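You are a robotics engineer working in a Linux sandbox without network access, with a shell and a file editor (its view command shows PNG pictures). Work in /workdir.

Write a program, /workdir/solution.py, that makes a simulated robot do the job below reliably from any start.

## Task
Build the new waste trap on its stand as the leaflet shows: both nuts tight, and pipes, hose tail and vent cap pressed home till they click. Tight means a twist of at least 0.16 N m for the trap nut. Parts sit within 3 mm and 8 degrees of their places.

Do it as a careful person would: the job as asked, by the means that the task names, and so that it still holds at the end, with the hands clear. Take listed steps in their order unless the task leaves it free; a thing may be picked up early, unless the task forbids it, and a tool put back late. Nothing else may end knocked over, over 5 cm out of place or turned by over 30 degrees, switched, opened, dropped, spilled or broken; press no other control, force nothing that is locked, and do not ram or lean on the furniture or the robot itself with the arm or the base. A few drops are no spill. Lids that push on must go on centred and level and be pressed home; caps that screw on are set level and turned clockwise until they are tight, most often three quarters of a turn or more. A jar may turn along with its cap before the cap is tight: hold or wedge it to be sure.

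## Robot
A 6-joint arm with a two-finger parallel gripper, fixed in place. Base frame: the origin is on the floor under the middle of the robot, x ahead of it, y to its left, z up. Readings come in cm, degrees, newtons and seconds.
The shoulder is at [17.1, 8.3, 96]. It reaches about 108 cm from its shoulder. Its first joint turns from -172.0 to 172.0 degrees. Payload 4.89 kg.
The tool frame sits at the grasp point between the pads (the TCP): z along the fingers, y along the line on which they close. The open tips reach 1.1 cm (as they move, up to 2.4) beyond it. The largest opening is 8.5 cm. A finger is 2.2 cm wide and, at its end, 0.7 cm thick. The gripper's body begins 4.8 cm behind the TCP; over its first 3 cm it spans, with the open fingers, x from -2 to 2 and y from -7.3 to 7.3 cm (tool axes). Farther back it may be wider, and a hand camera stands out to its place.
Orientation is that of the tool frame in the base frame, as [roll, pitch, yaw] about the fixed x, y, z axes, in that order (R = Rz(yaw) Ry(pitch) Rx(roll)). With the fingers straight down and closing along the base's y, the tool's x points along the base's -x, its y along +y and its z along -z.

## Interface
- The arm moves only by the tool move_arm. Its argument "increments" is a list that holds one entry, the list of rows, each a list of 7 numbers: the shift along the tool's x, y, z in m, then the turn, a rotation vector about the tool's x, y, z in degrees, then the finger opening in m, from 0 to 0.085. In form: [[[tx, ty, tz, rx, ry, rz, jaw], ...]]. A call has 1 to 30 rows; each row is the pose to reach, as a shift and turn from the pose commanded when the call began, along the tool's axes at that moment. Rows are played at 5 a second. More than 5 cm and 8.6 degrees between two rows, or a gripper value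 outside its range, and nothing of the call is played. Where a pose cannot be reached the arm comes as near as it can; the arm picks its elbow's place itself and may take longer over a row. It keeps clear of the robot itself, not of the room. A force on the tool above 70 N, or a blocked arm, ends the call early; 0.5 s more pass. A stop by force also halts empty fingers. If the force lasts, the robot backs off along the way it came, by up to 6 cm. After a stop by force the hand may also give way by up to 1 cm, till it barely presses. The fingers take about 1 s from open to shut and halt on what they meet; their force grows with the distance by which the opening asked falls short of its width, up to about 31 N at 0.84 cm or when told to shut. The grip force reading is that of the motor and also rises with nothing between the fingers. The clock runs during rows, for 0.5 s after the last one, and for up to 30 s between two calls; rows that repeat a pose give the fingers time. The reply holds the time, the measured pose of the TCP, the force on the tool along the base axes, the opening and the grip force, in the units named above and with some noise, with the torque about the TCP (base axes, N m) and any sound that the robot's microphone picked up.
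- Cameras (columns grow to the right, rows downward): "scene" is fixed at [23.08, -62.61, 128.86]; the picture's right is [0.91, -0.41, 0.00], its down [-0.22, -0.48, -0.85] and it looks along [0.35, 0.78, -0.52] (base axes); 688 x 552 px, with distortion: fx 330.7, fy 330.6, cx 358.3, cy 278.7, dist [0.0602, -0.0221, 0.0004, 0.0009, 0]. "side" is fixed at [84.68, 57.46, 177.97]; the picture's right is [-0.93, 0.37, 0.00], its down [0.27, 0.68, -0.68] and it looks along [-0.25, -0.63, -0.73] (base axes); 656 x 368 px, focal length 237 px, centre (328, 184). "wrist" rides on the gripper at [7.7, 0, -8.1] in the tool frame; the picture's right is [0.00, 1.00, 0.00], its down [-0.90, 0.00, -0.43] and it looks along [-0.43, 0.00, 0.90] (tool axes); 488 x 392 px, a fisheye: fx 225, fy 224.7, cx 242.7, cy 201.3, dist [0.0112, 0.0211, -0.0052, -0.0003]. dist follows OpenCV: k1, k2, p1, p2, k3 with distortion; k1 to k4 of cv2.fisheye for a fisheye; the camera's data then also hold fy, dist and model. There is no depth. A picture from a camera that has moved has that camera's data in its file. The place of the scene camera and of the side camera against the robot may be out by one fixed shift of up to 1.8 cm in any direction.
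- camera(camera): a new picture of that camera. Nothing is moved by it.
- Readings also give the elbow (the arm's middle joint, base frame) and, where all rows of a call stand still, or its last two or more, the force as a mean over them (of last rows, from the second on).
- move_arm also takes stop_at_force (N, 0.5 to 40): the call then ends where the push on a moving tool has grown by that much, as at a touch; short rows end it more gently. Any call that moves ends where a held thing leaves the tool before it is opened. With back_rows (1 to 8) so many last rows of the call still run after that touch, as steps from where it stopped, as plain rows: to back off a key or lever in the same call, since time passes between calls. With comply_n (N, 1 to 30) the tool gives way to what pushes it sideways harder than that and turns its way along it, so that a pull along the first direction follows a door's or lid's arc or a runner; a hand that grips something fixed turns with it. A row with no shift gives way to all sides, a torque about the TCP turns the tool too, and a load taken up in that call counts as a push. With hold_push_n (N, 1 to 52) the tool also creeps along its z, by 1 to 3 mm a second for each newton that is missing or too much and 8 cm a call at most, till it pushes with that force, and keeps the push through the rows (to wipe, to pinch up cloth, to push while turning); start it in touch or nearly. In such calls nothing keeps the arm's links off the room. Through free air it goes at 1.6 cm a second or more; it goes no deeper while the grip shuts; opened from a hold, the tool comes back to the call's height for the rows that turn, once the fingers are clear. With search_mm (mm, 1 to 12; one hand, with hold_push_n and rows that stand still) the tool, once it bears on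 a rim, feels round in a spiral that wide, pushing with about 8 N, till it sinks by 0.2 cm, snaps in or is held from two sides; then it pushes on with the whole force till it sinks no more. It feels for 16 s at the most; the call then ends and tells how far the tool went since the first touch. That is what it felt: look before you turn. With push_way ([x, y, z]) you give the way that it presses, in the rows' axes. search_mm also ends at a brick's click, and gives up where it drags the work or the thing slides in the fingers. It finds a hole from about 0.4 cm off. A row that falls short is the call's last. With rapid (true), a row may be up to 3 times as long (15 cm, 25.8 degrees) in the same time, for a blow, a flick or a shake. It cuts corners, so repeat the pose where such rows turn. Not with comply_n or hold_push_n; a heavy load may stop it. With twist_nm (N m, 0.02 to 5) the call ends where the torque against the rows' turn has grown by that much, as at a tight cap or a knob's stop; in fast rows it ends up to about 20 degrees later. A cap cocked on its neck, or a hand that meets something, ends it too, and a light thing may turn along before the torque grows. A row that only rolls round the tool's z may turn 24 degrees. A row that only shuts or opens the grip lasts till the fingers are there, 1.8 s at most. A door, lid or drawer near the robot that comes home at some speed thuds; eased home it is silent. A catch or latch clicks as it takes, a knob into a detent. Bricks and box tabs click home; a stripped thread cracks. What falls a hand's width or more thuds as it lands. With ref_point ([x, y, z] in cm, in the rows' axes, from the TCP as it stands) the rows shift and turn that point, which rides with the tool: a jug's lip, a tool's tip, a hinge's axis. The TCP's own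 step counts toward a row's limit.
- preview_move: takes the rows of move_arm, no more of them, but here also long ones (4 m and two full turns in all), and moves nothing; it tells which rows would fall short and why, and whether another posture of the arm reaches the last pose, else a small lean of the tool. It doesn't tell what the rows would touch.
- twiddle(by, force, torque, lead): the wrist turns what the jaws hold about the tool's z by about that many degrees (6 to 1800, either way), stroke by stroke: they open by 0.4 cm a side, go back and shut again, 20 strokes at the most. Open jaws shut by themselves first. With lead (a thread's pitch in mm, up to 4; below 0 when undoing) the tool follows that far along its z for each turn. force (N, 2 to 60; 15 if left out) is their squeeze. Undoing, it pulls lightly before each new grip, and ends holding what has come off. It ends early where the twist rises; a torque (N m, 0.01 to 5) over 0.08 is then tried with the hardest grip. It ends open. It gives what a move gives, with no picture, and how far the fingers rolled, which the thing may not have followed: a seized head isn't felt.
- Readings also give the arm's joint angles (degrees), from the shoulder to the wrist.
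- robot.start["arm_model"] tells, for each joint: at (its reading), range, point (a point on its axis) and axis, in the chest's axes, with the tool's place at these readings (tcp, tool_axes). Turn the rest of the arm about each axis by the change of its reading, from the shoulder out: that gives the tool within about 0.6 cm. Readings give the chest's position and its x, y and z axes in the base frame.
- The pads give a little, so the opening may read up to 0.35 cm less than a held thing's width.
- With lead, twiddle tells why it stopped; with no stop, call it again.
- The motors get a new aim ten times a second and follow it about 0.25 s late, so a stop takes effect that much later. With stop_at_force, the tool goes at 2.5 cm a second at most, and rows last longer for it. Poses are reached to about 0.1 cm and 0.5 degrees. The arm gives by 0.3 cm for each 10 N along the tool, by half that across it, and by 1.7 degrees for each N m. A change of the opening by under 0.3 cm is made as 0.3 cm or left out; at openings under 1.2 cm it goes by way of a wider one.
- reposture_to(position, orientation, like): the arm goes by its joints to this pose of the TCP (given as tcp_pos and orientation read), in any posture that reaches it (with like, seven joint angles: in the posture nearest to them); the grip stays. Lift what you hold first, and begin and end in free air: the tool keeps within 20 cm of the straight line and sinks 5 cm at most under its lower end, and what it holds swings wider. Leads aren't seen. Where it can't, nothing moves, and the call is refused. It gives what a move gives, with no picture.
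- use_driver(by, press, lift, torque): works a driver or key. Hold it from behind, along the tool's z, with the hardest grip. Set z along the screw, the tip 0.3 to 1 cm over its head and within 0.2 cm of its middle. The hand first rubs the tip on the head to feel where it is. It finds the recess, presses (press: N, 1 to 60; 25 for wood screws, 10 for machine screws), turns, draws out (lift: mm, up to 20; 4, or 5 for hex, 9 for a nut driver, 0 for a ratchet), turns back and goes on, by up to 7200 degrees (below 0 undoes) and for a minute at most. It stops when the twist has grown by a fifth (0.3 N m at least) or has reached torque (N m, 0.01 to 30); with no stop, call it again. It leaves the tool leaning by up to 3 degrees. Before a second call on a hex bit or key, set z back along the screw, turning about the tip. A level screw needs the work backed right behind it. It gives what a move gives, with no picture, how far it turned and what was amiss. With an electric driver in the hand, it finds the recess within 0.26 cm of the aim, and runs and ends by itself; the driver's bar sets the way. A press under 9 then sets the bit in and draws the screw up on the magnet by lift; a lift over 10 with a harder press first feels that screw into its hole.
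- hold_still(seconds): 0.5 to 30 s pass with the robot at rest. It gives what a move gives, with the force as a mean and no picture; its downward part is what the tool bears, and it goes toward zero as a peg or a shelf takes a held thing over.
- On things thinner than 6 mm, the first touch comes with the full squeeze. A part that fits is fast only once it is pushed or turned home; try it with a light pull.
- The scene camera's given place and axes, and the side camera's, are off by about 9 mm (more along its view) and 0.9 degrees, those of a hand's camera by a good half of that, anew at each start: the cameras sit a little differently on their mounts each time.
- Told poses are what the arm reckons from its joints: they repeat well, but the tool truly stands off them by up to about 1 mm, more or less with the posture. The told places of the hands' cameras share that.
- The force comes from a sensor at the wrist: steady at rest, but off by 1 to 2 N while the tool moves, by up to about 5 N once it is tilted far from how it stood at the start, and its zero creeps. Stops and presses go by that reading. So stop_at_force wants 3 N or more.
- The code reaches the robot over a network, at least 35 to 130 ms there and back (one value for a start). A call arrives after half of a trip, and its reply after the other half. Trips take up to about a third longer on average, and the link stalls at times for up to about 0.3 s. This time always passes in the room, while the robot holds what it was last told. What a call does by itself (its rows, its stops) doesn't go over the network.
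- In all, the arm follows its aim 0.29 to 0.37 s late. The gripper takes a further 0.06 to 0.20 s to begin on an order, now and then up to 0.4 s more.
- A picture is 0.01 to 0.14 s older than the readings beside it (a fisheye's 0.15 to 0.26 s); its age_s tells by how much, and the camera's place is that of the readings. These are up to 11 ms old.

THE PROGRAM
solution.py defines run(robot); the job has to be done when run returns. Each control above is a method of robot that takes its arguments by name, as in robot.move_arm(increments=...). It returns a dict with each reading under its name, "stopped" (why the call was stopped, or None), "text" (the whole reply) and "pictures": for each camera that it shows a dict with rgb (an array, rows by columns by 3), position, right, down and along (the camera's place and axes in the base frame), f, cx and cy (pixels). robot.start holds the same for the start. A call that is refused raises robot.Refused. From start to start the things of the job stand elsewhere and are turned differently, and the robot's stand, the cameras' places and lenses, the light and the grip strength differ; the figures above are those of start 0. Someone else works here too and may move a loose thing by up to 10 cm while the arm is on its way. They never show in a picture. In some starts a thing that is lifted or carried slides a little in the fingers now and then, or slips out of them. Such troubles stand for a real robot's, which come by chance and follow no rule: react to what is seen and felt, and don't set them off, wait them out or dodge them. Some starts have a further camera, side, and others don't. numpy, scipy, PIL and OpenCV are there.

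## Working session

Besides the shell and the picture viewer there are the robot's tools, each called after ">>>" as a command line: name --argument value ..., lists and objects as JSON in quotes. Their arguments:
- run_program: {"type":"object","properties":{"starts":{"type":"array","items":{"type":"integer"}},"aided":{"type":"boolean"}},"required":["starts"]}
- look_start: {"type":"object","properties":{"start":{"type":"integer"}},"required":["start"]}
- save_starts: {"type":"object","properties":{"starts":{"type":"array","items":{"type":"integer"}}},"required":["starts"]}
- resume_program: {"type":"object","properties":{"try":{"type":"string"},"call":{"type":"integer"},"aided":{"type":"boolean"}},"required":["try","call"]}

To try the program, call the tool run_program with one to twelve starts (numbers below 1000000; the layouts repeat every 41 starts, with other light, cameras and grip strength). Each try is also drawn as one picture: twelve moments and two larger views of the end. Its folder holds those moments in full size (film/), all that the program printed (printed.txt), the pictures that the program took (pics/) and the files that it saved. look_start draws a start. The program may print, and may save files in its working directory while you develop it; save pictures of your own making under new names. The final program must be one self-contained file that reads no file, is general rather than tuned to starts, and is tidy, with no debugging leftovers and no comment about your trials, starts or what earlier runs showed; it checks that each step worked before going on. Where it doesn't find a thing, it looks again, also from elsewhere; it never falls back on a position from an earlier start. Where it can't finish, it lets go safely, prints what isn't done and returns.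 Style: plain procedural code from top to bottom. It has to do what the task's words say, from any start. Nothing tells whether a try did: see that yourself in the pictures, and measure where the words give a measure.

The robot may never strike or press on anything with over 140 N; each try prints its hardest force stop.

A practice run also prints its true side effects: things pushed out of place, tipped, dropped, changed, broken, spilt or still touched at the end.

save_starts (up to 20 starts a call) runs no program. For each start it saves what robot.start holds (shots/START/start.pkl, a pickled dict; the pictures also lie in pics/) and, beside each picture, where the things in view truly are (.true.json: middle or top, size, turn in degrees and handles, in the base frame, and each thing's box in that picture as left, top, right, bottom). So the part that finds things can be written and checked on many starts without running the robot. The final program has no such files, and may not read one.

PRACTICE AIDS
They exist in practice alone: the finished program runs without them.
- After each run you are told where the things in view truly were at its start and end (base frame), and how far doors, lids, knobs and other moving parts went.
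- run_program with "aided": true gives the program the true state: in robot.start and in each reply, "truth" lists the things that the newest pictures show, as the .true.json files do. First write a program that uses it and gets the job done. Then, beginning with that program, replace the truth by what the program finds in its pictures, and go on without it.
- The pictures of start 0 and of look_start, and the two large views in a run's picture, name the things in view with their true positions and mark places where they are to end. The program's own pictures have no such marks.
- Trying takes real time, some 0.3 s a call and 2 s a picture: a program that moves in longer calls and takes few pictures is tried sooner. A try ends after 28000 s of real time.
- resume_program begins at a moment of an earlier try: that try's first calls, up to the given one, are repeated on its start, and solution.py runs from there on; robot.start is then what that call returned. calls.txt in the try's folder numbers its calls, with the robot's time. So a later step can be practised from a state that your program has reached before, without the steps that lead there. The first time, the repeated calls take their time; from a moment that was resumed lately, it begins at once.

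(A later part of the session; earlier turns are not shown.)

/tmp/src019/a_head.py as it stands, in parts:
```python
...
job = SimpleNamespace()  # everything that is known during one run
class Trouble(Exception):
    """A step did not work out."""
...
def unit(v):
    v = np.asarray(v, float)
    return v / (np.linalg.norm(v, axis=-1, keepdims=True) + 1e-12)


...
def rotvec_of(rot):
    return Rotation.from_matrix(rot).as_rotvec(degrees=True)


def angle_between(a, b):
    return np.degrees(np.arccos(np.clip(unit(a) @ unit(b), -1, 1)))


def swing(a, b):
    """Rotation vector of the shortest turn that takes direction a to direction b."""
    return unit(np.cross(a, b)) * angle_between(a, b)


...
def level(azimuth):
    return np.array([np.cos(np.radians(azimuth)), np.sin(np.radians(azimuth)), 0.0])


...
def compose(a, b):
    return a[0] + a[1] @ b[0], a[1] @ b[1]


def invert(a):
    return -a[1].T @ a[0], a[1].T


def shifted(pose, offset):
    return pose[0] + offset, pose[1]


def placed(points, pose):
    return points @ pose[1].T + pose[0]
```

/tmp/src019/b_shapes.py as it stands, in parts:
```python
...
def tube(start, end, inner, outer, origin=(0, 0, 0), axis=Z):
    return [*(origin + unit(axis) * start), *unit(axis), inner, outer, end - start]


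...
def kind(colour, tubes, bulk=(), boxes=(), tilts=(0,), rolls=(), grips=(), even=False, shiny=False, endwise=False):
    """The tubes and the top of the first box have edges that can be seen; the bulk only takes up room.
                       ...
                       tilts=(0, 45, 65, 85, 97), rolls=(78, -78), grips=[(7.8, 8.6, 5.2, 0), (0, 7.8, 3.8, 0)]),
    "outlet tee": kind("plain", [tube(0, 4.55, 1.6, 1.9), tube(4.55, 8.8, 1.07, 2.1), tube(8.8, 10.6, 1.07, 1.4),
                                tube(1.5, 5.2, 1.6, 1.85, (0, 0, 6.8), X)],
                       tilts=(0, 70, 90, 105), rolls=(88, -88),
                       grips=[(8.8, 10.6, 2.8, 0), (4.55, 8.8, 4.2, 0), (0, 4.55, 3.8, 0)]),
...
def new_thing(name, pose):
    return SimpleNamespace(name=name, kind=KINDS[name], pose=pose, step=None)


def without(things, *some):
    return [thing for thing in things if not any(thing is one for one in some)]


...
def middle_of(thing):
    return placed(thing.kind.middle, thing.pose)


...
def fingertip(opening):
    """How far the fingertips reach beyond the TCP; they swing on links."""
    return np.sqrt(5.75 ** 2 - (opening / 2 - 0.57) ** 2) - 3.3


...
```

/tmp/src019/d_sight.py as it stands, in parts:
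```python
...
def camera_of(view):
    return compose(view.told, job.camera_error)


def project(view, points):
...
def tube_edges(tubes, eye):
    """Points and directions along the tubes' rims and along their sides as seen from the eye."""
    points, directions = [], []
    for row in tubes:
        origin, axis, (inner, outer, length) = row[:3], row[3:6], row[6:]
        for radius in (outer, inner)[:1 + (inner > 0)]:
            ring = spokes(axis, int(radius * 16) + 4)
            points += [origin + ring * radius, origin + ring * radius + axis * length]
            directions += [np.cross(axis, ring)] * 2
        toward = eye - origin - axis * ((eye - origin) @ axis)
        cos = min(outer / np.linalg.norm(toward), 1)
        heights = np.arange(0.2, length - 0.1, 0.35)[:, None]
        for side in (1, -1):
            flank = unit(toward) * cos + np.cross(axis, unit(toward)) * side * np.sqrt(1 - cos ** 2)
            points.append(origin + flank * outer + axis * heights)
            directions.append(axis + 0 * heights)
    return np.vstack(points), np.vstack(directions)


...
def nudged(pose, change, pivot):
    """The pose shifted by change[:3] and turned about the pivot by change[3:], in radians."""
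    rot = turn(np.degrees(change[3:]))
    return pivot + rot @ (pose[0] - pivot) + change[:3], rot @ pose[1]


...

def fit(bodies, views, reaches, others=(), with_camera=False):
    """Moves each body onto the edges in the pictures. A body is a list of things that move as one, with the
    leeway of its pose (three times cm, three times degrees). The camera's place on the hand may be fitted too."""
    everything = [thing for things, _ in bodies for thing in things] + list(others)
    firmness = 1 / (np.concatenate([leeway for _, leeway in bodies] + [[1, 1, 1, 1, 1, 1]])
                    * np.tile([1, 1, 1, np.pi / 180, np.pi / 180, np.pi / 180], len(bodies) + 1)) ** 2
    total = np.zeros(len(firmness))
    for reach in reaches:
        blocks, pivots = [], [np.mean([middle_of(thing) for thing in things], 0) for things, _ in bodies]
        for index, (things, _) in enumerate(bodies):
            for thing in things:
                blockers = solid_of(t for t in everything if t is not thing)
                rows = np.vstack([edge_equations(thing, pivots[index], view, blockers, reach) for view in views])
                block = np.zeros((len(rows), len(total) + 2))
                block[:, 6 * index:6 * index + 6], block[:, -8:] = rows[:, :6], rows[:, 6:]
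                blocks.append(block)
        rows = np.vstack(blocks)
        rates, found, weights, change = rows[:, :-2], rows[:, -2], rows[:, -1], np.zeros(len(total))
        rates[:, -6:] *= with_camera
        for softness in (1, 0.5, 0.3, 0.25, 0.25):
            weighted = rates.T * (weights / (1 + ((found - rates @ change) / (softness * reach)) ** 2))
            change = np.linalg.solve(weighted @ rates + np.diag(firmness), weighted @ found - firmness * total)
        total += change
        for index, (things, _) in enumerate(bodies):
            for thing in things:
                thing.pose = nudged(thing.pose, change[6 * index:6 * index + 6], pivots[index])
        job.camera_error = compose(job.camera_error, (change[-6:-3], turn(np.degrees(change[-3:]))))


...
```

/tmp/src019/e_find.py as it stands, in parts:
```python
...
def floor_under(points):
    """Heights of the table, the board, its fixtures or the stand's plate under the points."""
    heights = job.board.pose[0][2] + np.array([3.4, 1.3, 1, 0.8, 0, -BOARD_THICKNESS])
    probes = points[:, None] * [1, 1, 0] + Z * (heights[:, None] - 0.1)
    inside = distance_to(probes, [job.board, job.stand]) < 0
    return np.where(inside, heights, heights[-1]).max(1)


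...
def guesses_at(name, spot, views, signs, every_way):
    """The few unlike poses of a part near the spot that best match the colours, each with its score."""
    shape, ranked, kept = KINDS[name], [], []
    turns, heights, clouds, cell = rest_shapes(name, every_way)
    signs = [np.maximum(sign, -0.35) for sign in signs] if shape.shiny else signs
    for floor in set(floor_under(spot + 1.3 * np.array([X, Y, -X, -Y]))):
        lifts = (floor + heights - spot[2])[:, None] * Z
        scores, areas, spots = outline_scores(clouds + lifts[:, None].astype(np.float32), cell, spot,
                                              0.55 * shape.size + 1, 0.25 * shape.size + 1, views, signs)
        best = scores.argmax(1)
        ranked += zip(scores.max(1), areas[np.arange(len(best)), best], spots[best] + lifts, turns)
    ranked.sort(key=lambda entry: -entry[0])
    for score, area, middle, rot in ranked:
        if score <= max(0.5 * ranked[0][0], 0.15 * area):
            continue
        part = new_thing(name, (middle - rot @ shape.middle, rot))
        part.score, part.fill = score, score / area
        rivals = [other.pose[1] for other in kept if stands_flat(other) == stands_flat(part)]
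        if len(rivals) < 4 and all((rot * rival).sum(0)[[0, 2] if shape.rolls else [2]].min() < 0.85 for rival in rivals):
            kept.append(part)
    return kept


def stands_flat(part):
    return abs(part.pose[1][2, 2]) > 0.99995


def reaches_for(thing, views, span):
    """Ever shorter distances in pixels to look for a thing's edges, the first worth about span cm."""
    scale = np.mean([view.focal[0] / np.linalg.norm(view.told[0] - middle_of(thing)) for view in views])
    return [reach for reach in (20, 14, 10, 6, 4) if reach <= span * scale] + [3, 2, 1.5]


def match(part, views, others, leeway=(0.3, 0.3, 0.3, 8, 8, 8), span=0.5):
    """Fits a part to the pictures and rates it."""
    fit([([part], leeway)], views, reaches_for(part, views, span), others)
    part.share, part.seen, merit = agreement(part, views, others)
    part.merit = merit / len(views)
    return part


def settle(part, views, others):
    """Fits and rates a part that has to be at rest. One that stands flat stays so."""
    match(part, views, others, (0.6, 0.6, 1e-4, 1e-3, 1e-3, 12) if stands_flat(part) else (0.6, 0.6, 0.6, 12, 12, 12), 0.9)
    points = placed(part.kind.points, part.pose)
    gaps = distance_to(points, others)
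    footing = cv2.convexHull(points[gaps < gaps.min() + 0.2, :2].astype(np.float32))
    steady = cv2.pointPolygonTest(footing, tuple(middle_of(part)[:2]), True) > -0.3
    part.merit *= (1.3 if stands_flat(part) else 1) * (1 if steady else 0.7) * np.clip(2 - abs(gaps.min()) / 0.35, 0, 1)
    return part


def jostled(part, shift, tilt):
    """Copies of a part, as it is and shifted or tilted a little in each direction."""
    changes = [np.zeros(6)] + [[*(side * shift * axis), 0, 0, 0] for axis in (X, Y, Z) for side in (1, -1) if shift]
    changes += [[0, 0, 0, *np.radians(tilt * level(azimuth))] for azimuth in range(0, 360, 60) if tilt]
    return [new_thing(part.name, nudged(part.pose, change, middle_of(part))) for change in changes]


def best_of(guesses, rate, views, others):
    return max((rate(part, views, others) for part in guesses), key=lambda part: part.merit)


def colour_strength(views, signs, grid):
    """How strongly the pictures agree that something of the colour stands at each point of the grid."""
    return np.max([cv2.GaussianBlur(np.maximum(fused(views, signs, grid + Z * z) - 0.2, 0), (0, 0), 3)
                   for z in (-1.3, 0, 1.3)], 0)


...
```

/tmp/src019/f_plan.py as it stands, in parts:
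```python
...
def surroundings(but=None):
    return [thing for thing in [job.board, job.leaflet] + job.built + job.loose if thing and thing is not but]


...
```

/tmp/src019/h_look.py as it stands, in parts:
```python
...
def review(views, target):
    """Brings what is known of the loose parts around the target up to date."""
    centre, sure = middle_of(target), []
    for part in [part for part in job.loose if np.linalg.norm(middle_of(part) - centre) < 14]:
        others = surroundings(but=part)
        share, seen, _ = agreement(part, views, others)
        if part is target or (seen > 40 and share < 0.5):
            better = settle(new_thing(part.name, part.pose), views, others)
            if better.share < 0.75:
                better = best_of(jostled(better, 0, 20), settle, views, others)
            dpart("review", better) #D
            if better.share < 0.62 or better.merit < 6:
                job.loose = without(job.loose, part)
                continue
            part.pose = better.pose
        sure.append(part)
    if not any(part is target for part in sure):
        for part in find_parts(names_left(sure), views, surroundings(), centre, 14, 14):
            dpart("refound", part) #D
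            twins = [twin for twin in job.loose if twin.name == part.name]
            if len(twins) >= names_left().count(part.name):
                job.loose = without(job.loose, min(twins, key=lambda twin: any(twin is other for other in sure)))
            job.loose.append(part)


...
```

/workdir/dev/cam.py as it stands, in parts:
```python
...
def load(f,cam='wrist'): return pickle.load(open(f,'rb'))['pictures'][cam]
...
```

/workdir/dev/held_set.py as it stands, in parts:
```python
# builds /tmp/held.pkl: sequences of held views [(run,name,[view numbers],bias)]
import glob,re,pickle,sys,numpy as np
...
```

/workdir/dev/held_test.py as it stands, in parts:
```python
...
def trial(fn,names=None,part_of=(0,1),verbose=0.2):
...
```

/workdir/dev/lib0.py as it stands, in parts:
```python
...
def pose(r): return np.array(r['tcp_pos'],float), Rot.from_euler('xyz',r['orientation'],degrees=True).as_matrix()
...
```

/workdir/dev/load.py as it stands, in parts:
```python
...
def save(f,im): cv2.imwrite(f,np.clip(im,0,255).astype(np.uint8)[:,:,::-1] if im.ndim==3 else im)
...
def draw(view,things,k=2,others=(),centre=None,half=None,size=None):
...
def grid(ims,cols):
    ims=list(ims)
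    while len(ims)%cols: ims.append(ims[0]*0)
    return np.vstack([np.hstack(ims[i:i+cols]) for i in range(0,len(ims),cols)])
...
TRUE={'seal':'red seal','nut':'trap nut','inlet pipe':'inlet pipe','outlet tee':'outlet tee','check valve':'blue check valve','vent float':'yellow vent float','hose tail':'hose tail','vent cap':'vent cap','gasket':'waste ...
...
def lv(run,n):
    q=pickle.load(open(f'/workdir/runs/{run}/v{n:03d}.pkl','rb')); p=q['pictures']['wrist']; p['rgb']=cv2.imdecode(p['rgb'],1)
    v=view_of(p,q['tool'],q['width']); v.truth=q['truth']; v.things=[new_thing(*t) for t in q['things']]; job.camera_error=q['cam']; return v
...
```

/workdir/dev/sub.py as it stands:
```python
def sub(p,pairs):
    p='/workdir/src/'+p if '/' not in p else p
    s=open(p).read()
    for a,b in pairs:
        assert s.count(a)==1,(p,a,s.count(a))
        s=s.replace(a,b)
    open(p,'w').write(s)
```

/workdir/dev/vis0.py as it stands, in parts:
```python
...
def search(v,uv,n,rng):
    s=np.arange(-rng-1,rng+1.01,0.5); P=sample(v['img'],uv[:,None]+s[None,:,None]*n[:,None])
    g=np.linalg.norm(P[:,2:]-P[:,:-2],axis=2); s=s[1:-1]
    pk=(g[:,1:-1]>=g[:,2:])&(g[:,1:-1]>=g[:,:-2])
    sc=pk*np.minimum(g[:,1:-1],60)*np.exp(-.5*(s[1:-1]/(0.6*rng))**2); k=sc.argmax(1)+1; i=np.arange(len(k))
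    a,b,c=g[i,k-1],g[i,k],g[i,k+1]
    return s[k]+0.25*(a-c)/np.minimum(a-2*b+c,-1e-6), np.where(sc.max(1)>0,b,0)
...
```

```bash
cd /workdir; cat > /tmp/e.py <<'E'
exec(open('/workdir/dev/sub.py').read())
sub('d_sight.py',[
('''def fit(bodies, views, reaches, others=(), with_camera=False):
    """Moves each body onto the edges in the pictures. A body is a list of things that move as one, with the
    leeway of its pose (three times cm, three times degrees). The camera's place on the hand may be fitted too."""
    everything = [thing for things, _ in bodies for thing in things] + list(others)
    firmness = 1 / (np.concatenate([leeway for _, leeway in bodies] + [[1, 1, 1, 1, 1, 1]])
                    * np.tile([1, 1, 1, np.pi / 180, np.pi / 180, np.pi / 180], len(bodies) + 1)) ** 2
    total = np.zeros(len(firmness))
    for reach in reaches:
        blocks, pivots = [], [np.mean([middle_of(thing) for thing in things], 0) for things, _ in bodies]
''','''def fit(bodies, views, reaches, others=(), with_camera=False, frame=None):
    """Moves each body onto the edges in the pictures. A body is a list of things that move as one, with the
    leeway of its pose (three times cm, three times degrees) about its middle, or about the origin and axes of
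    the frame. The camera's place on the hand may be fitted too."""
    everything = [thing for things, _ in bodies for thing in things] + list(others)
    leeways = np.array([leeway for _, leeway in bodies] + [[1] * 6]) * np.repeat([1, np.pi / 180], 3)
    axes = np.kron(np.eye(2 * len(leeways)), frame[1] if frame else np.eye(3))
    firmness, total = axes / leeways.ravel() ** 2 @ axes.T, np.zeros(leeways.size)
    for reach in reaches:
        blocks = []
        pivots = [frame[0] if frame else np.mean([middle_of(thing) for thing in things], 0) for things, _ in bodies]
'''),
('np.linalg.solve(weighted @ rates + np.diag(firmness), weighted @ found - firmness * total)','np.linalg.solve(weighted @ rates + firmness, weighted @ found - firmness @ total)')])
sub('e_find.py',[
('''def match(part, views, others, leeway=(0.3, 0.3, 0.3, 8, 8, 8), span=0.5):
    """Fits a part to the pictures and rates it."""
    fit([([part], leeway)], views, reaches_for(part, views, span), others)''','''def match(part, views, others, leeway=(0.3, 0.3, 0.3, 8, 8, 8), span=0.5, frame=None):
    """Fits a part to the pictures and rates it."""
    fit([([part], leeway)], views, reaches_for(part, views, span), others, frame=frame)''')])
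E
python3 /tmp/e.py; cat > /tmp/h1.py <<'E'
exec(open('/workdir/dev/held_test.py').read())
P=dict(ray=.02,lat=.1,y=.05,ty=4,to=1.5,tilts=(0,),ts=1.0)
for a in sys.argv[1:]:
    k,v=a.split('='); P[k]=eval(v)
def mh(view):
    part, others = job.held, surroundings(but=job.held)
    pads, side = placed(Z * (fingertip(job.width) - 0.8), job.pose), job.pose[1][:, 1]
    ray = unit(pads - camera_of(view)[0]); across = unit(np.cross(side, ray))
    frame = pads, np.array([across, side, np.cross(across, side)]).T
    def moved(shift, tilt): return new_thing(part.name, nudged(part.pose, [*shift, *(side*np.radians(tilt))], pads))
    rate = functools.partial(match, leeway=(P['lat'], P['y'], P['ray'], P['to'], P['ty'], P['to']), span=0.4, frame=frame)
    c = [rate(moved(0*X, t), [view], others) for t in P['tilts']]
    best = max(zip(c,P['tilts']), key=lambda e: e[0].merit - P['ts']*(e[1]!=0))[0]
    shift = placed(placed(pads, invert(part.pose)), best.pose) - pads
    if best.share < 0.62 or abs(shift @ across) > 0.17:
        rate = functools.partial(match, leeway=(.2, .1, .15, 2, 6, 2), span=0.4, frame=frame)
        slips = [moved(shift, tilt) for tilt in (-20,-10,0,10,20) for shift in [0*X]+[0.5*(job.pose[1]@[np.cos(a),0,np.sin(a)]) for a in np.arange(8)*np.pi/4]]
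        other = best_of(slips, rate, [view], others)
        print('      wide',part.name,'%.2f %.1f -> %.2f %.1f'%(best.share,best.merit,other.share,other.merit), shift@across, (middle_of(other)-middle_of(part))@job.pose[1], (rotvec_of(other.pose[1]@part.pose[1].T)@side).round())
        best = other if other.merit > best.merit + 3 + 0.12 * best.seen and other.share > best.share + 0.15 else best
    part.pose, job.hold = best.pose, compose(invert(job.pose), best.pose)
    if best.share < 0.35 and best.seen > 20: raise Trouble('')
t=time.time(); trial(mh); print(time.time()-t)
E
python3 /tmp/h1.py > /tmp/o1 & python3 /tmp/h1.py "tilts=(0,-6,6)" ts=2 > /tmp/o2; wait; cat /tmp/o1; grep -v wide /tmp/o2
```

```text
      wide outlet tee 0.67 20.6 -> 0.73 26.0 0.17353744028612647 [0.02 0.02 0.03] 4.0
      wide bowl 0.85 91.4 -> 0.88 108.4 -0.20721304285919093 [-0.02  0.02 -0.13] 5.0
   019_start12 check valve 114 [0.28 0.09 0.05] tilt 1.3 vs 8 
      wide outlet tee 0.61 41.9 -> 0.66 47.7 -0.04127247405034751 [-0.02 -0.03  0.05] 1.0
      wide outlet tee 0.58 41.1 -> 0.77 48.3 0.01930402914953462 [-0.11  0.02 -0.48] -9.0
      wide inlet pipe 0.30 -38.3 -> 0.75 51.8 -0.006723970762524188 [-0.51 -0.04  0.1 ] 3.0
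      wide outlet tee 0.62 43.5 -> 0.59 42.2 0.0010893880816087722 [-0.01  0.03 -0.  ] -0.0
      wide outlet tee 0.59 28.2 -> 0.63 34.6 0.0052940336362454635 [-0.18 -0.07  0.29] 1.0
      wide outlet tee 0.60 22.3 -> 0.61 35.2 -0.015021296741911142 [-0.12 -0.06  0.28] 1.0
      wide hose tail 0.24 -11.0 -> 0.79 25.4 -0.017734091850329745 [-0.28  0.03 -0.11] 9.0
      wide outlet tee 0.58 21.8 -> 0.68 43.0 -0.005314153142880653 [-0.14  0.03 -0.19] -6.0
   019_start40 vent float 104 [0.25 0.   0.08] tilt 1.4 vs 6 
      wide nut 0.60 34.2 -> 0.69 42.9 -0.0023077626466770636 [ 0.13  0.01 -0.14] 2.0
   019_start5 outlet tee 92 [ 0.22  0.03 -0.  ] tilt 1.0 vs 1 
      wide check valve 0.56 2.4 -> 0.99 7.0 -0.03579017627333364 [ 0.18  0.03 -0.53] -5.0
   019_start5 check valve 105 [ 0.34 -0.25  0.46] tilt 6.5 vs 2 
      wide outlet tee 0.68 15.7 -> 0.67 31.8 -0.17604923086880522 [ 0.81 -0.    1.17] 23.0
      wide nut 0.45 -3.1 -> 0.79 41.4 -0.11511008570073339 [-0.04 -0.04 -0.55] 0.0
      wide nut 0.58 30.1 -> 0.73 43.8 -0.16636578619692163 [ 0.13 -0.01 -0.38] 1.0
   019_start8 inlet pipe 62 [ 0.15 -0.32  0.07] tilt 0.9 vs 6 
      wide hose tail 0.86 16.0 -> 0.94 35.0 0.21459891843000803 [0.14 0.02 0.12] -7.0
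   019_start8 hose tail 162 [ 0.24 -0.06  0.11] tilt 10.0 vs 3 
   019_start9 inlet pipe 73 [ 0.28 -0.    0.11] tilt 1.6 vs 0 
      wide check valve 0.54 -0.4 -> 0.99 3.5 0.04615154531046202 [ 0.18 -0.02  0.07] 8.0
      wide check valve 0.56 -0.2 -> 0.99 6.3 0.0010778075111521881 [ 0.13 -0.04  0.11] 23.0
      wide hose tail 0.49 -1.8 -> 0.74 21.6 -0.0510156386070121 [-0.24  0.12  0.59] 1.0
   019_start9 hose tail 160 [ 0.56 -0.15  0.23] tilt 0.3 vs 0 
seal 32 rms [0.05 0.08 0.68] median [0.05 0.06 0.57]
nut 33 rms [0.08 0.09 0.77] median [0.07 0.08 0.53]
inlet pipe 17 rms [0.13 0.08 1.55] median [0.08 0.07 0.48]
outlet tee 18 rms [0.11 0.14 0.64] median [0.07 0.14 0.5 ]
check valve 17 rms [0.14 0.15 2.31] median [0.06 0.1  0.94]
vent float 17 rms [0.09 0.1  1.3 ] median [0.06 0.06 0.55]
hose tail 18 rms [0.17 0.08 1.77] median [0.06 0.04 0.52]
vent cap 15 rms [0.09 0.06 0.99] median [0.06 0.05 0.87]
gasket 16 rms [0.05 0.05 0.78] median [0.05 0.03 0.67]
bowl 19 rms [0.07 0.06 0.62] median [0.05 0.04 0.42]
strainer 15 rms [0.06 0.1  0.46] median [0.06 0.09 0.3 ]
24.851268768310547
   018_start2 outlet tee 102 [-0.16  0.71  0.35] tilt 9.5 vs 1 
   018_start4 vent cap 147 [ 0.01 -0.   -0.05] tilt 4.2 vs 0 
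   019_start28 outlet tee 81 [0.05 0.21 0.16] tilt 3.1 vs 1 
   019_start5 outlet tee 92 [ 0.22  0.03 -0.  ] tilt 1.0 vs 1 
   019_start5 check valve 105 [ 0.23 -0.07  0.11] tilt 9.2 vs 2 
   019_start9 inlet pipe 73 [ 0.28 -0.    0.11] tilt 1.6 vs 0 
seal 32 rms [0.06 0.08 0.85] median [0.05 0.06 0.59]
nut 33 rms [0.08 0.09 0.73] median [0.07 0.08 0.6 ]
inlet pipe 17 rms [0.1  0.08 0.96] median [0.08 0.06 0.48]
outlet tee 18 rms [0.21 0.16 2.21] median [0.08 0.14 0.54]
check valve 17 rms [0.08 0.1  2.2 ] median [0.06 0.1  0.94]
vent float 17 rms [0.07 0.1  1.04] median [0.06 0.05 0.57]
hose tail 18 rms [0.09 0.07 0.89] median [0.06 0.04 0.5 ]
vent cap 15 rms [0.09 0.06 1.59] median [0.06 0.05 0.87]
gasket 16 rms [0.05 0.05 0.76] median [0.05 0.03 0.72]
bowl 19 rms [0.07 0.06 0.63] median [0.05 0.04 0.48]
strainer 15 rms [0.07 0.1  0.52] median [0.06 0.1  0.32]
39.764002084732056
```

```bash
cd /workdir; cat > /tmp/a.py <<'E'
exec(open('/workdir/dev/load.py').read())
ims=[]
for run,n,name in [('018_start2',101,'outlet tee'),('019_start13',84,'outlet tee'),('019_start28',80,'outlet tee'),('019_start3',76,'outlet tee'),('019_start5',103,'check valve'),('019_start5',104,'check valve'),('019_start9',100,'check valve'),('019_start13',106,'check valve'),('019_start9',158,'hose tail'),('019_start9',72,'inlet pipe'),('019_start5',39,'nut'),('018_start4',146,'vent cap')]:
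    v=lv(run,n); p=min([t for t in v.things if t.name==name],key=lambda t:np.linalg.norm(middle_of(t)-v.tool[0]))
    ims.append(draw(v,[p],centre=middle_of(p)+(p.pose[1][:,2]*2 if name=='outlet tee' else 0),half=2.5 if name=='check valve' else 4 if name not in('outlet tee','inlet pipe') else 6,size=380))
save('/tmp/o.png',grid(ims,4))
E
python3 /tmp/a.py
```

```text
(no output)
```

View /tmp/o.png

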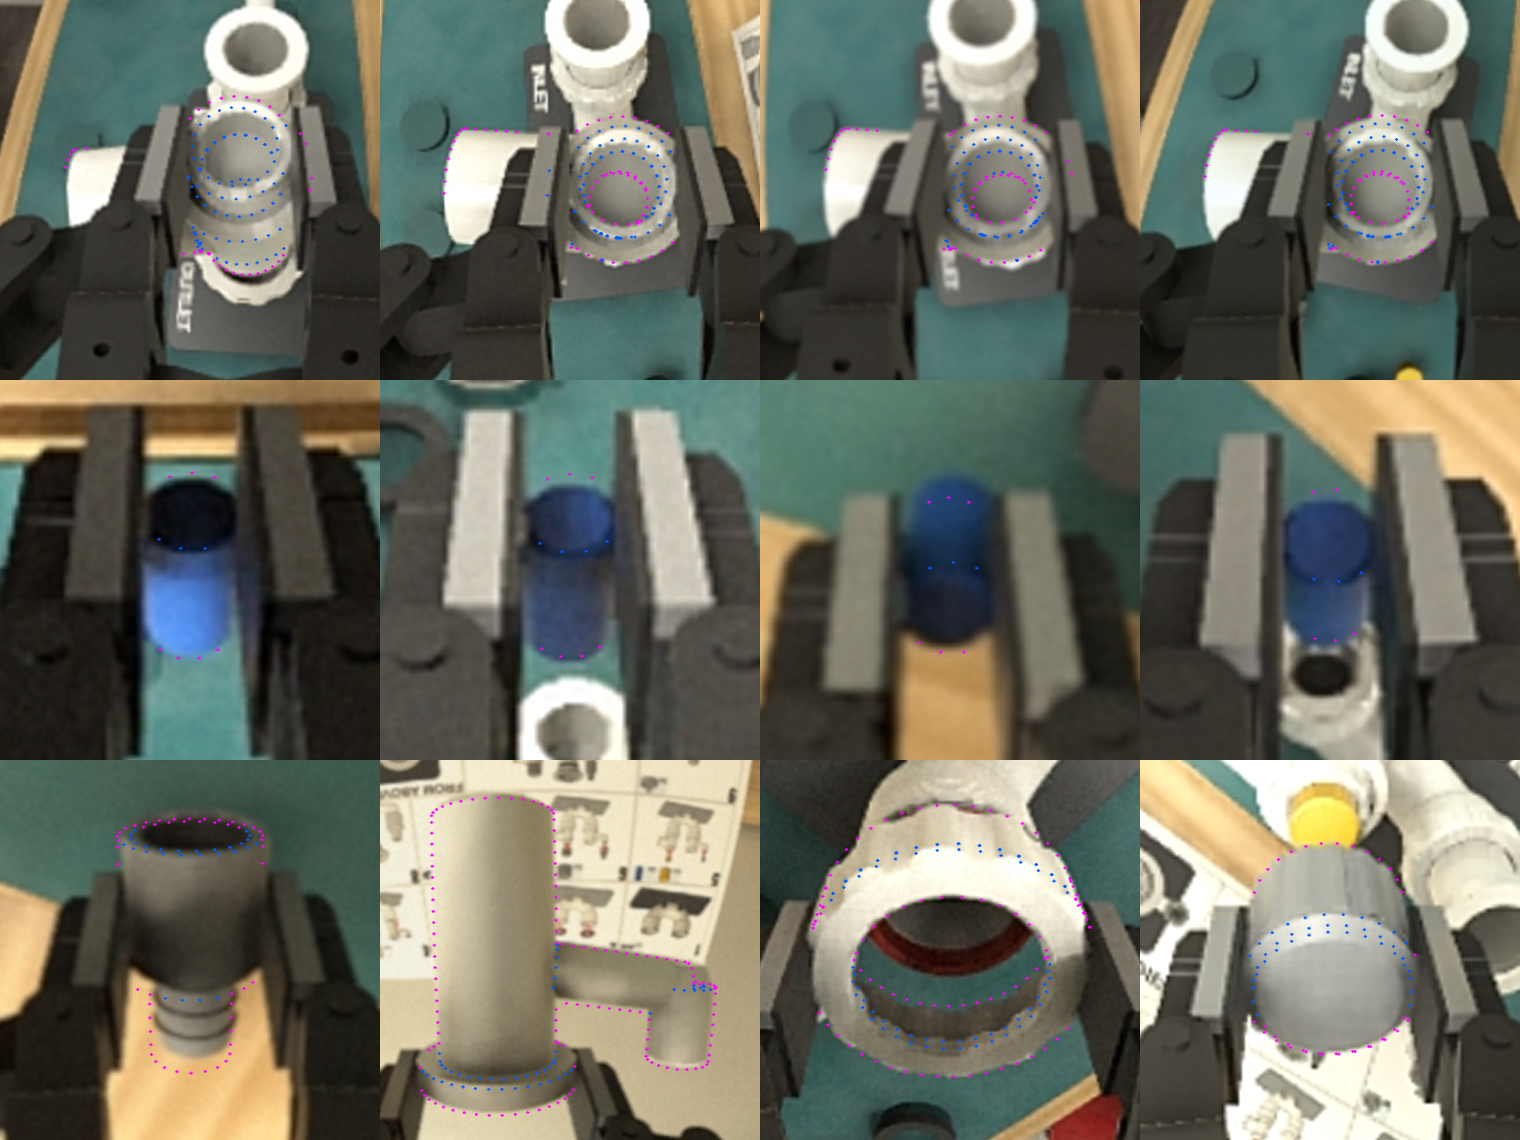

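```bash
cd /workdir; cat > /tmp/a.py <<'E'
exec(open('/workdir/dev/load.py').read())
ims=[]
for name,runs in (('check valve',(8,9,12,10,13,5)),('vent float',(7,10,8,40))):
  for s in runs:
    l=[l for l in open(f'runs/019_start{s}/log.txt') if 'inspect '+name in l][-1]; n=int(l.split()[1][1:])
    for k in (n-1,n):
        v=lv(f'019_start{s}',k); t=[t for t in v.truth if t['name']==TRUE[name]][0]
        im=draw(v,[],centre=np.array(t['centre'])+Z*.6,half=1.8,size=250); im=np.clip((im/255.)**.7*255,0,255).astype(np.uint8); cv2.putText(im,f'{s} t{t["tilt"]}',(3,14),0,.5,(255,0,0),1); ims.append(im)
v=lv('019_start9',72); 
save('/tmp/o.png',grid(ims,6))
E
python3 /tmp/a.py; ls runs/00*/*.png | head -30
```

```text
runs/005_start1/film.png
runs/005_start1/lf_0.png
runs/005_start1/lf_1.png
runs/005_start1/lf_10.png
runs/005_start1/lf_11.png
runs/005_start1/lf_2.png
runs/005_start1/lf_3.png
runs/005_start1/lf_4.png
runs/005_start1/lf_5.png
runs/005_start1/lf_6.png
runs/005_start1/lf_7.png
runs/005_start1/lf_8.png
runs/005_start1/lf_9.png
runs/005_start1/lf_all.png
runs/006_start0/film.png
runs/006_start0/p_0.png
runs/006_start0/p_1.png
runs/006_start0/p_10.png
runs/006_start0/p_11.png
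runs/006_start0/p_12.png
runs/006_start0/p_2.png
runs/006_start0/p_3.png
runs/006_start0/p_4.png
runs/006_start0/p_5.png
runs/006_start0/p_6.png
runs/006_start0/p_7.png
runs/006_start0/p_8.png
runs/006_start0/p_9.png
runs/006_start0/s_0.png
runs/006_start0/s_1.png
```

View /tmp/o.png

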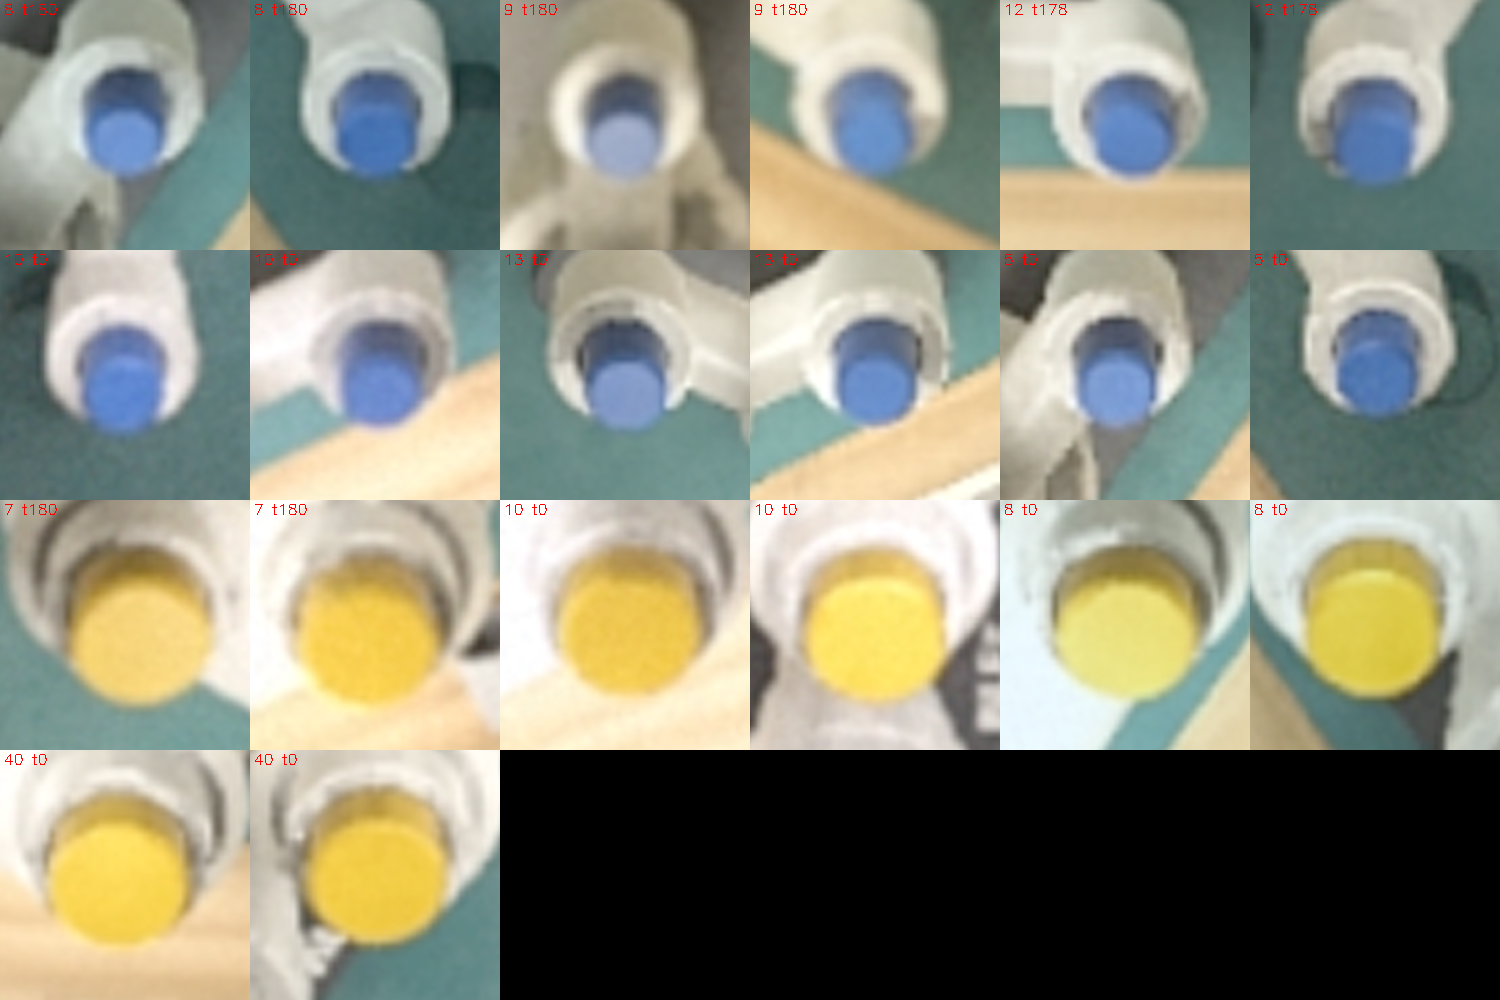

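```bash
cd /workdir; cat > /tmp/a.py <<'E'
exec(open('/workdir/dev/load.py').read())
ims=[]
H=pickle.load(open('/tmp/held.pkl','rb'))
for run,name,ns,b in H:
    if name in('check valve','vent float'):
        v=lv(run,ns[0]); p=[t for t in v.things if t.name==name][0]
        a=angle_between(p.pose[1][:,2],middle_of(p)-camera_of(v)[0])
        if 55<a<125:
          for n in ns[:3]:
            v=lv(run,n); p=[t for t in v.things if t.name==name][0]; t=[t for t in v.truth if t['name']==TRUE[name]]
            im=draw(v,[],centre=middle_of(p),half=1.9,size=250); im=np.clip((im/255.)**.6*255,0,255).astype(np.uint8); cv2.putText(im,f'{run[9:]} v{n} a{a:.0f} t{t[0]["tilt"] if t else ""}',(3,14),0,.5,(255,0,0),1)
            q=project(v,np.array([middle_of(p),p.pose[0]])); d=unit(q[1]-q[0]); cv2.circle(im,(int(125+115*d[0]),int(125+115*d[1])),4,(255,0,255),-1); ims.append(im)
save('/tmp/o.png',grid(ims,6))
E
python3 /tmp/a.py
```

```text
(no output)
```

View /tmp/o.png

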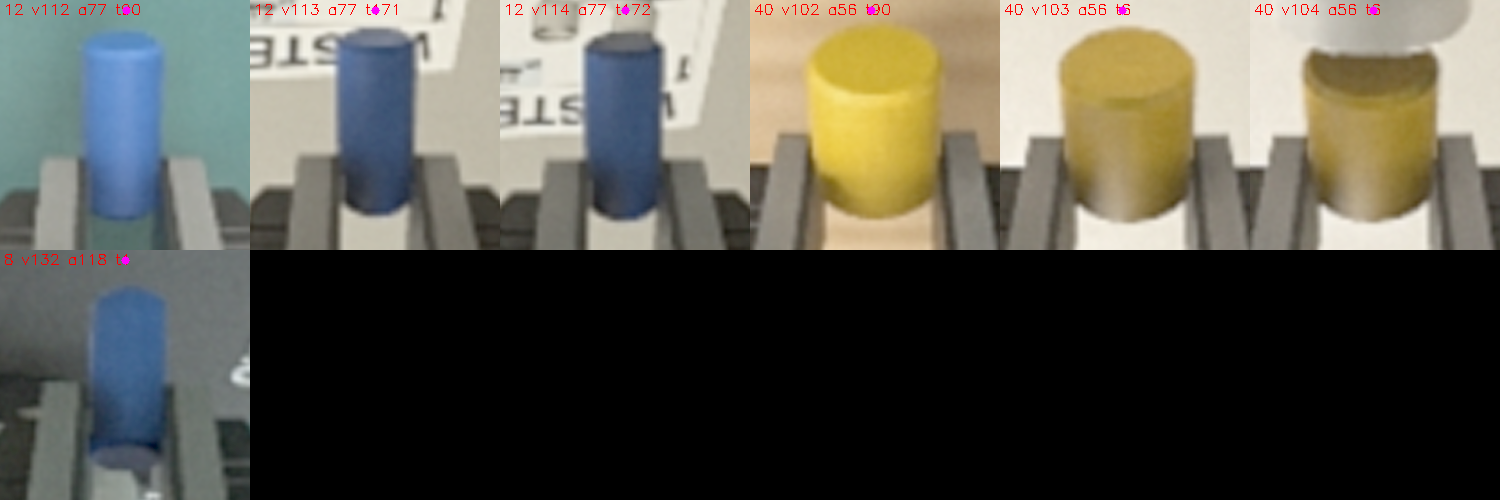

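View /workdir/runs/005_start1/lf_all.png

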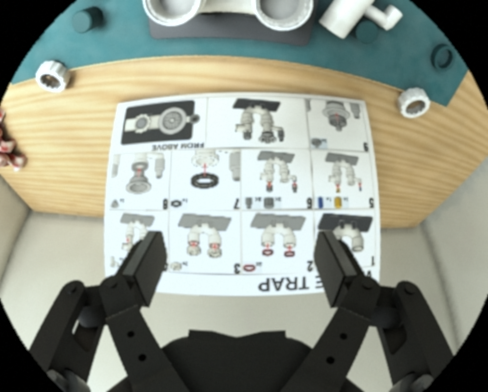

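```bash
cd /workdir; cat > /tmp/a.py <<'E'
import glob,re,numpy as np
R={}
for f in sorted(glob.glob('/workdir/runs/01[89]*/log.txt')):
    prev=None
    for l in open(f):
        m=re.search(r'(final|review) (.*?) \[.*?\] tilt (\S+) sh (\S+).*ERR \[(.*?)\] tilt (\d+)',l)
        if m and m.group(1)=='review': prev=m
        elif m:
            t,T=float(m.group(3)),int(m.group(6)); d=min(t-T,180-t-T,key=abs); e=np.array(m.group(5).split(),float)
            if abs(d)>1.5 or T not in(0,180): R.setdefault(m.group(2),[]).append('%s:%d%+.0f(%+.0f)'%(f.split('/')[-2][9:],T,d,min(float(prev.group(3))-T,180-float(prev.group(3))-T,key=abs)))
for k,v in R.items(): print(k,' '.join(v))
E
python3 /tmp/a.py; cat /tmp/r.sh /tmp/t.py
```

```text
nut 0:5+1(-0) 1:16-0(-0) 1:22+0(+0) 2:165+1(+1) 2:90+0(+0) 2:21+1(-0) 4:21+1(-0) 2:21+2(+1)
inlet pipe 0:85-0(-0) 1:85+0(-0) 2:2-2(-2) 4:85-0(-0) 10:85-0(-1) 12:97-0(-0) 12:85-0(-1) 13:77-0(-0) 13:85-0(-0) 2:2-2(-2) 28:85-0(-0) 3:85-1(-1) 40:85-1(-1) 5:85+0(-0) 6:85-0(-0) 7:85-0(-0) 8:85+0(-0) 9:85-0(-0) 9:85-0(-0)
outlet tee 0:90-0(-0) 1:90-1(-1) 2:90-1(-0) 2:91-1(-1) 2:90-0(+0) 4:90-0(-0) 4:90-0(+0) 4:90-0(+0) 4:84-0(+0) 10:91-0(-0) 13:90-0(-1) 2:90-0(-0) 28:90-0(-0) 3:90+0(-0) 40:90-0(-0) 5:90-0(+1) 5:90-0(-0) 6:90-0(-0) 7:90-1(-1) 7:90-0(+0) 8:90-0(-0) 8:90-0(+0) 9:80+0(+0)
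hose tail 0:90+1(+0) 1:90-1(-1) 2:90+1(+1) 4:90+0(+1) 10:90+1(+1) 12:90-0(-0) 13:90-1(-2) 2:90+0(-0) 2:104+1(+0) 2:90-0(-1) 28:112+2(+3) 28:90-1(-2) 3:90+0(+0) 40:90-0(+0) 5:90+0(+0) 6:104-1(+0) 7:81+0(+0) 8:90-3(+0) 8:90-0(-1) 9:90-5(+1)
bowl 0:59+0(+0) 2:58+2(+0) 40:59+1(+0) 40:59+0(+0)
vent cap 2:90+0(+1) 12:90-4(+1) 12:90+1(+1) 2:90-0(-0) 7:90-4(-4) 7:90+0(-0)
check valve 12:90-3(+0) 12:90-2(-64) 12:90-9(+7) 13:90-2(-5) 5:90+1(-3) 8:90-3(-2) 9:0+10(+1) 9:90+1(+0) 9:90-4(+1)
strainer 12:20+0(+3) 28:0+2(+1)
gasket 28:0+2(+3)
vent float 40:90-6(-4) 7:90-8(+8) 8:90-4(-10)
export OMP_NUM_THREADS=1; python3 $1 1 2 4 7 12 13 > /tmp/o1 2>&1 & python3 $1 24 26 28 31 37 40 > /tmp/o2 2>&1; wait; cat /tmp/o1 /tmp/o2
exec(open('/workdir/dev/load.py').read())
res={}
for s in [int(a) for a in sys.argv[1:]] or SURVEYS:
    vs=setup(s); T=truths(vs); t=time.time(); job.cands=[(0,[])]
    F=find_parts(PARTS,vs,[job.board,job.stand,job.leaflet],job.board.pose[0]+X*4,23,47); res[s]=(F,job.cands)
    miss=list(PARTS); line=''
    for p in F:
        miss.remove(p.name); e,dt,tt=err(p,T)
        if np.linalg.norm(e)>.25 or abs(dt)>4: line+=f'\n    {p.name} {e} dt {dt:.0f} (tilt {tt["tilt"]}) share {p.share:.2f} merit {p.merit:.0f}'
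    print(s,'t %.0f'%(time.time()-t),'spots',len(job.cands),sum(len(g) for _,g in job.cands),'min share %.2f merit %.0f fill %.2f'%(min(p.share for p in F),min(p.merit for p in F),0),'MISS',miss,line,flush=True)
    pickle.dump(res[s],open(f'/tmp/det{s}.pkl','wb'))
```

```bash
cd /workdir; cat > /tmp/e.py <<'E'
exec(open('/workdir/dev/sub.py').read())
sub('e_find.py',[
('''def stands_flat(part):
    return abs(part.pose[1][2, 2]) > 0.99995
''','''def rests_flat(part):
    """Whether a part stands bolt upright or, having no branch, lies level."""
    return abs(part.pose[1][2, 2]) > 0.99995 or (abs(part.pose[1][2, 2]) < 0.002 and not part.kind.rolls)


def laid_flat(part):
    """A copy of a part that stands or lies flat on what is under it."""
    axis = part.pose[1][:, 2]
    pose = nudged(part.pose, [0, 0, 0, *np.radians(swing(axis, axis * (Z if abs(axis[2]) > 0.7 else X + Y)))], middle_of(part))
    points = placed(part.kind.points, pose)
    return new_thing(part.name, shifted(pose, Z * (floor_under(middle_of(part)[None])[0] - points[:, 2].min())))
'''),
('stands_flat(other) == stands_flat(part)','rests_flat(other) == rests_flat(part)'),
('One that stands flat stays so','One that rests flat stays so'),
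('if stands_flat(part) else (0.6','if rests_flat(part) else (0.6'),
('1.3 if stands_flat(part)','1.3 if rests_flat(part)'),
('''def colour_strength(''','''def resettle(part, views, others):
    """The pose near the known one in which a part most likely rests."""
    best = settle(new_thing(part.name, part.pose), views, others)
    if best.share < 0.75:
        best = best_of(jostled(best, 0, 20), settle, views, others)
    return best if rests_flat(best) else max(best, settle(laid_flat(best), views, others), key=lambda guess: guess.merit)


def colour_strength('''),
])
sub('h_look.py',[('''            better = settle(new_thing(part.name, part.pose), views, others)
            if better.share < 0.75:
                better = best_of(jostled(better, 0, 20), settle, views, others)
''','''            better = resettle(part, views, others)
''')])
sub('b_shapes.py',[('''[tube(0, 4.55, 1.6, 1.9), tube(4.55, 8.8, 1.07, 2.1), tube(8.8, 10.6, 1.07, 1.4),
                                tube(1.5, 5.2, 1.6, 1.85, (0, 0, 6.8), X)],
''','''[tube(0, 4.55, 1.6, 1.9), tube(4.55, 8.8, 0, 2.1), tube(8.8, 10.6, 1.07, 1.4),
                                tube(1.5, 5.2, 1.6, 1.85, (0, 0, 6.8), X)], [tube(8.7, 9.2, 0, 1.2)],
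''')])
sub('d_sight.py',[('int(radius * 16) + 4','int(radius * 14) + 10')])
E
python3 /tmp/e.py; sh /tmp/r.sh /tmp/t.py
cat > /tmp/f0.py <<'E'
exec(open('/workdir/dev/load.py').read())
R={}; out={}
for run,name,ns,bias in pickle.load(open('/tmp/held.pkl','rb')):
    vs=[lv(run,ns[0]-k) for k in (3,2,1)]; v=vs[2]; tool=lv(run,ns[0]).tool
    p=min([t for t in v.things if t.name==name],key=lambda t:np.linalg.norm(middle_of(t)-tool[0]+Z*4))
    job.board=v.things[0]; job.stand=[t for t in v.things if t.name=='stand'][0]; others=without(v.things,p)
    b=resettle(p,vs[:2],others); settle(b,vs,others); out[run,ns[0]]=b.pose
    ts=[t for t in v.truth if t['name']==TRUE[name]]
    if not ts: continue
    t=min(ts,key=lambda t:np.linalg.norm(middle_of(p)-t['centre'])); T=t['tilt']; a=angle_between(b.pose[1][:,2],Z); d=min(a-T,180-a-T,key=abs); e=middle_of(b)-t['centre']-bias
    if abs(d)>1.5 or np.abs(e).max()>.15: R.setdefault(name,[]).append('%s v%d:%d%+.0f e%s sh%.2f'%(run[2:3]+run[9:],ns[0],T,d,e,b.share))
for k,v in R.items(): print(k,' | '.join(v))
pickle.dump(out,open('/tmp/final.pkl','wb'))
E
python3 /tmp/f0.py
```

```text
1 t 23 spots 1 0 min share 0.59 merit 19 fill 0.00 MISS [] 
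    outlet tee [ 0.11 -0.21  0.08] dt -0 (tilt 90) share 0.83 merit 48
2 t 10 spots 1 0 min share 0.79 merit 21 fill 0.00 MISS [] 
4 t 10 spots 1 0 min share 0.76 merit 22 fill 0.00 MISS [] 
7 t 18 spots 1 0 min share 0.66 merit 17 fill 0.00 MISS [] 
12 t 24 spots 1 0 min share 0.76 merit 19 fill 0.00 MISS ['strainer'] 
13 t 9 spots 1 0 min share 0.81 merit 22 fill 0.00 MISS [] 
24 t 10 spots 1 0 min share 0.72 merit 18 fill 0.00 MISS [] 
26 t 22 spots 1 0 min share 0.75 merit 21 fill 0.00 MISS [] 
28 t 18 spots 1 0 min share 0.63 merit 17 fill 0.00 MISS [] 
    seal [-0.    0.03 -0.62] dt 20 (tilt 0) share 0.72 merit 17
    hose tail [-0.   -0.   -0.33] dt 1 (tilt 113) share 0.72 merit 19
31 t 21 spots 1 0 min share 0.59 merit 15 fill 0.00 MISS [] 
37 t 13 spots 1 0 min share 0.65 merit 21 fill 0.00 MISS [] 
40 t 26 spots 1 0 min share 0.67 merit 14 fill 0.00 MISS [] 
    vent float [-0.16 -0.02  0.12] dt -7 (tilt 90) share 0.74 merit 14
inlet pipe 82 v67:2-2 e[0.04 0.14 0.02] sh0.66 | 92 v59:2-2 e[ 0.05  0.13 -0.01] sh0.68
bowl 82 v204:58+2 e[ 0.02 -0.09 -0.03] sh0.68
vent cap 912 v157:180-0 e[0.05 0.02 0.28] sh0.85 | 912 v171:180-0 e[0.02 0.08 0.19] sh0.80 | 912 v185:180-0 e[-0.01  0.02  0.3 ] sh0.82 | 912 v199:180-0 e[0.01 0.02 0.24] sh0.83 | 912 v213:180-1 e[0.08 0.02 0.24] sh0.84 | 912 v227:180-0 e[-0.02  0.03  0.32] sh0.86 | 912 v241:180-0 e[-0.01  0.    0.22] sh0.78 | 912 v251:180-0 e[ 0.03 -0.03  0.28] sh0.86 | 912 v263:90+0 e[ 0.27  0.11 -0.09] sh0.81 | 97 v142:90-4 e[ 0.1  -0.06 -0.04] sh0.75
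hose tail 928 v115:112+2 e[ 0.24  0.06 -0.25] sh0.63
```

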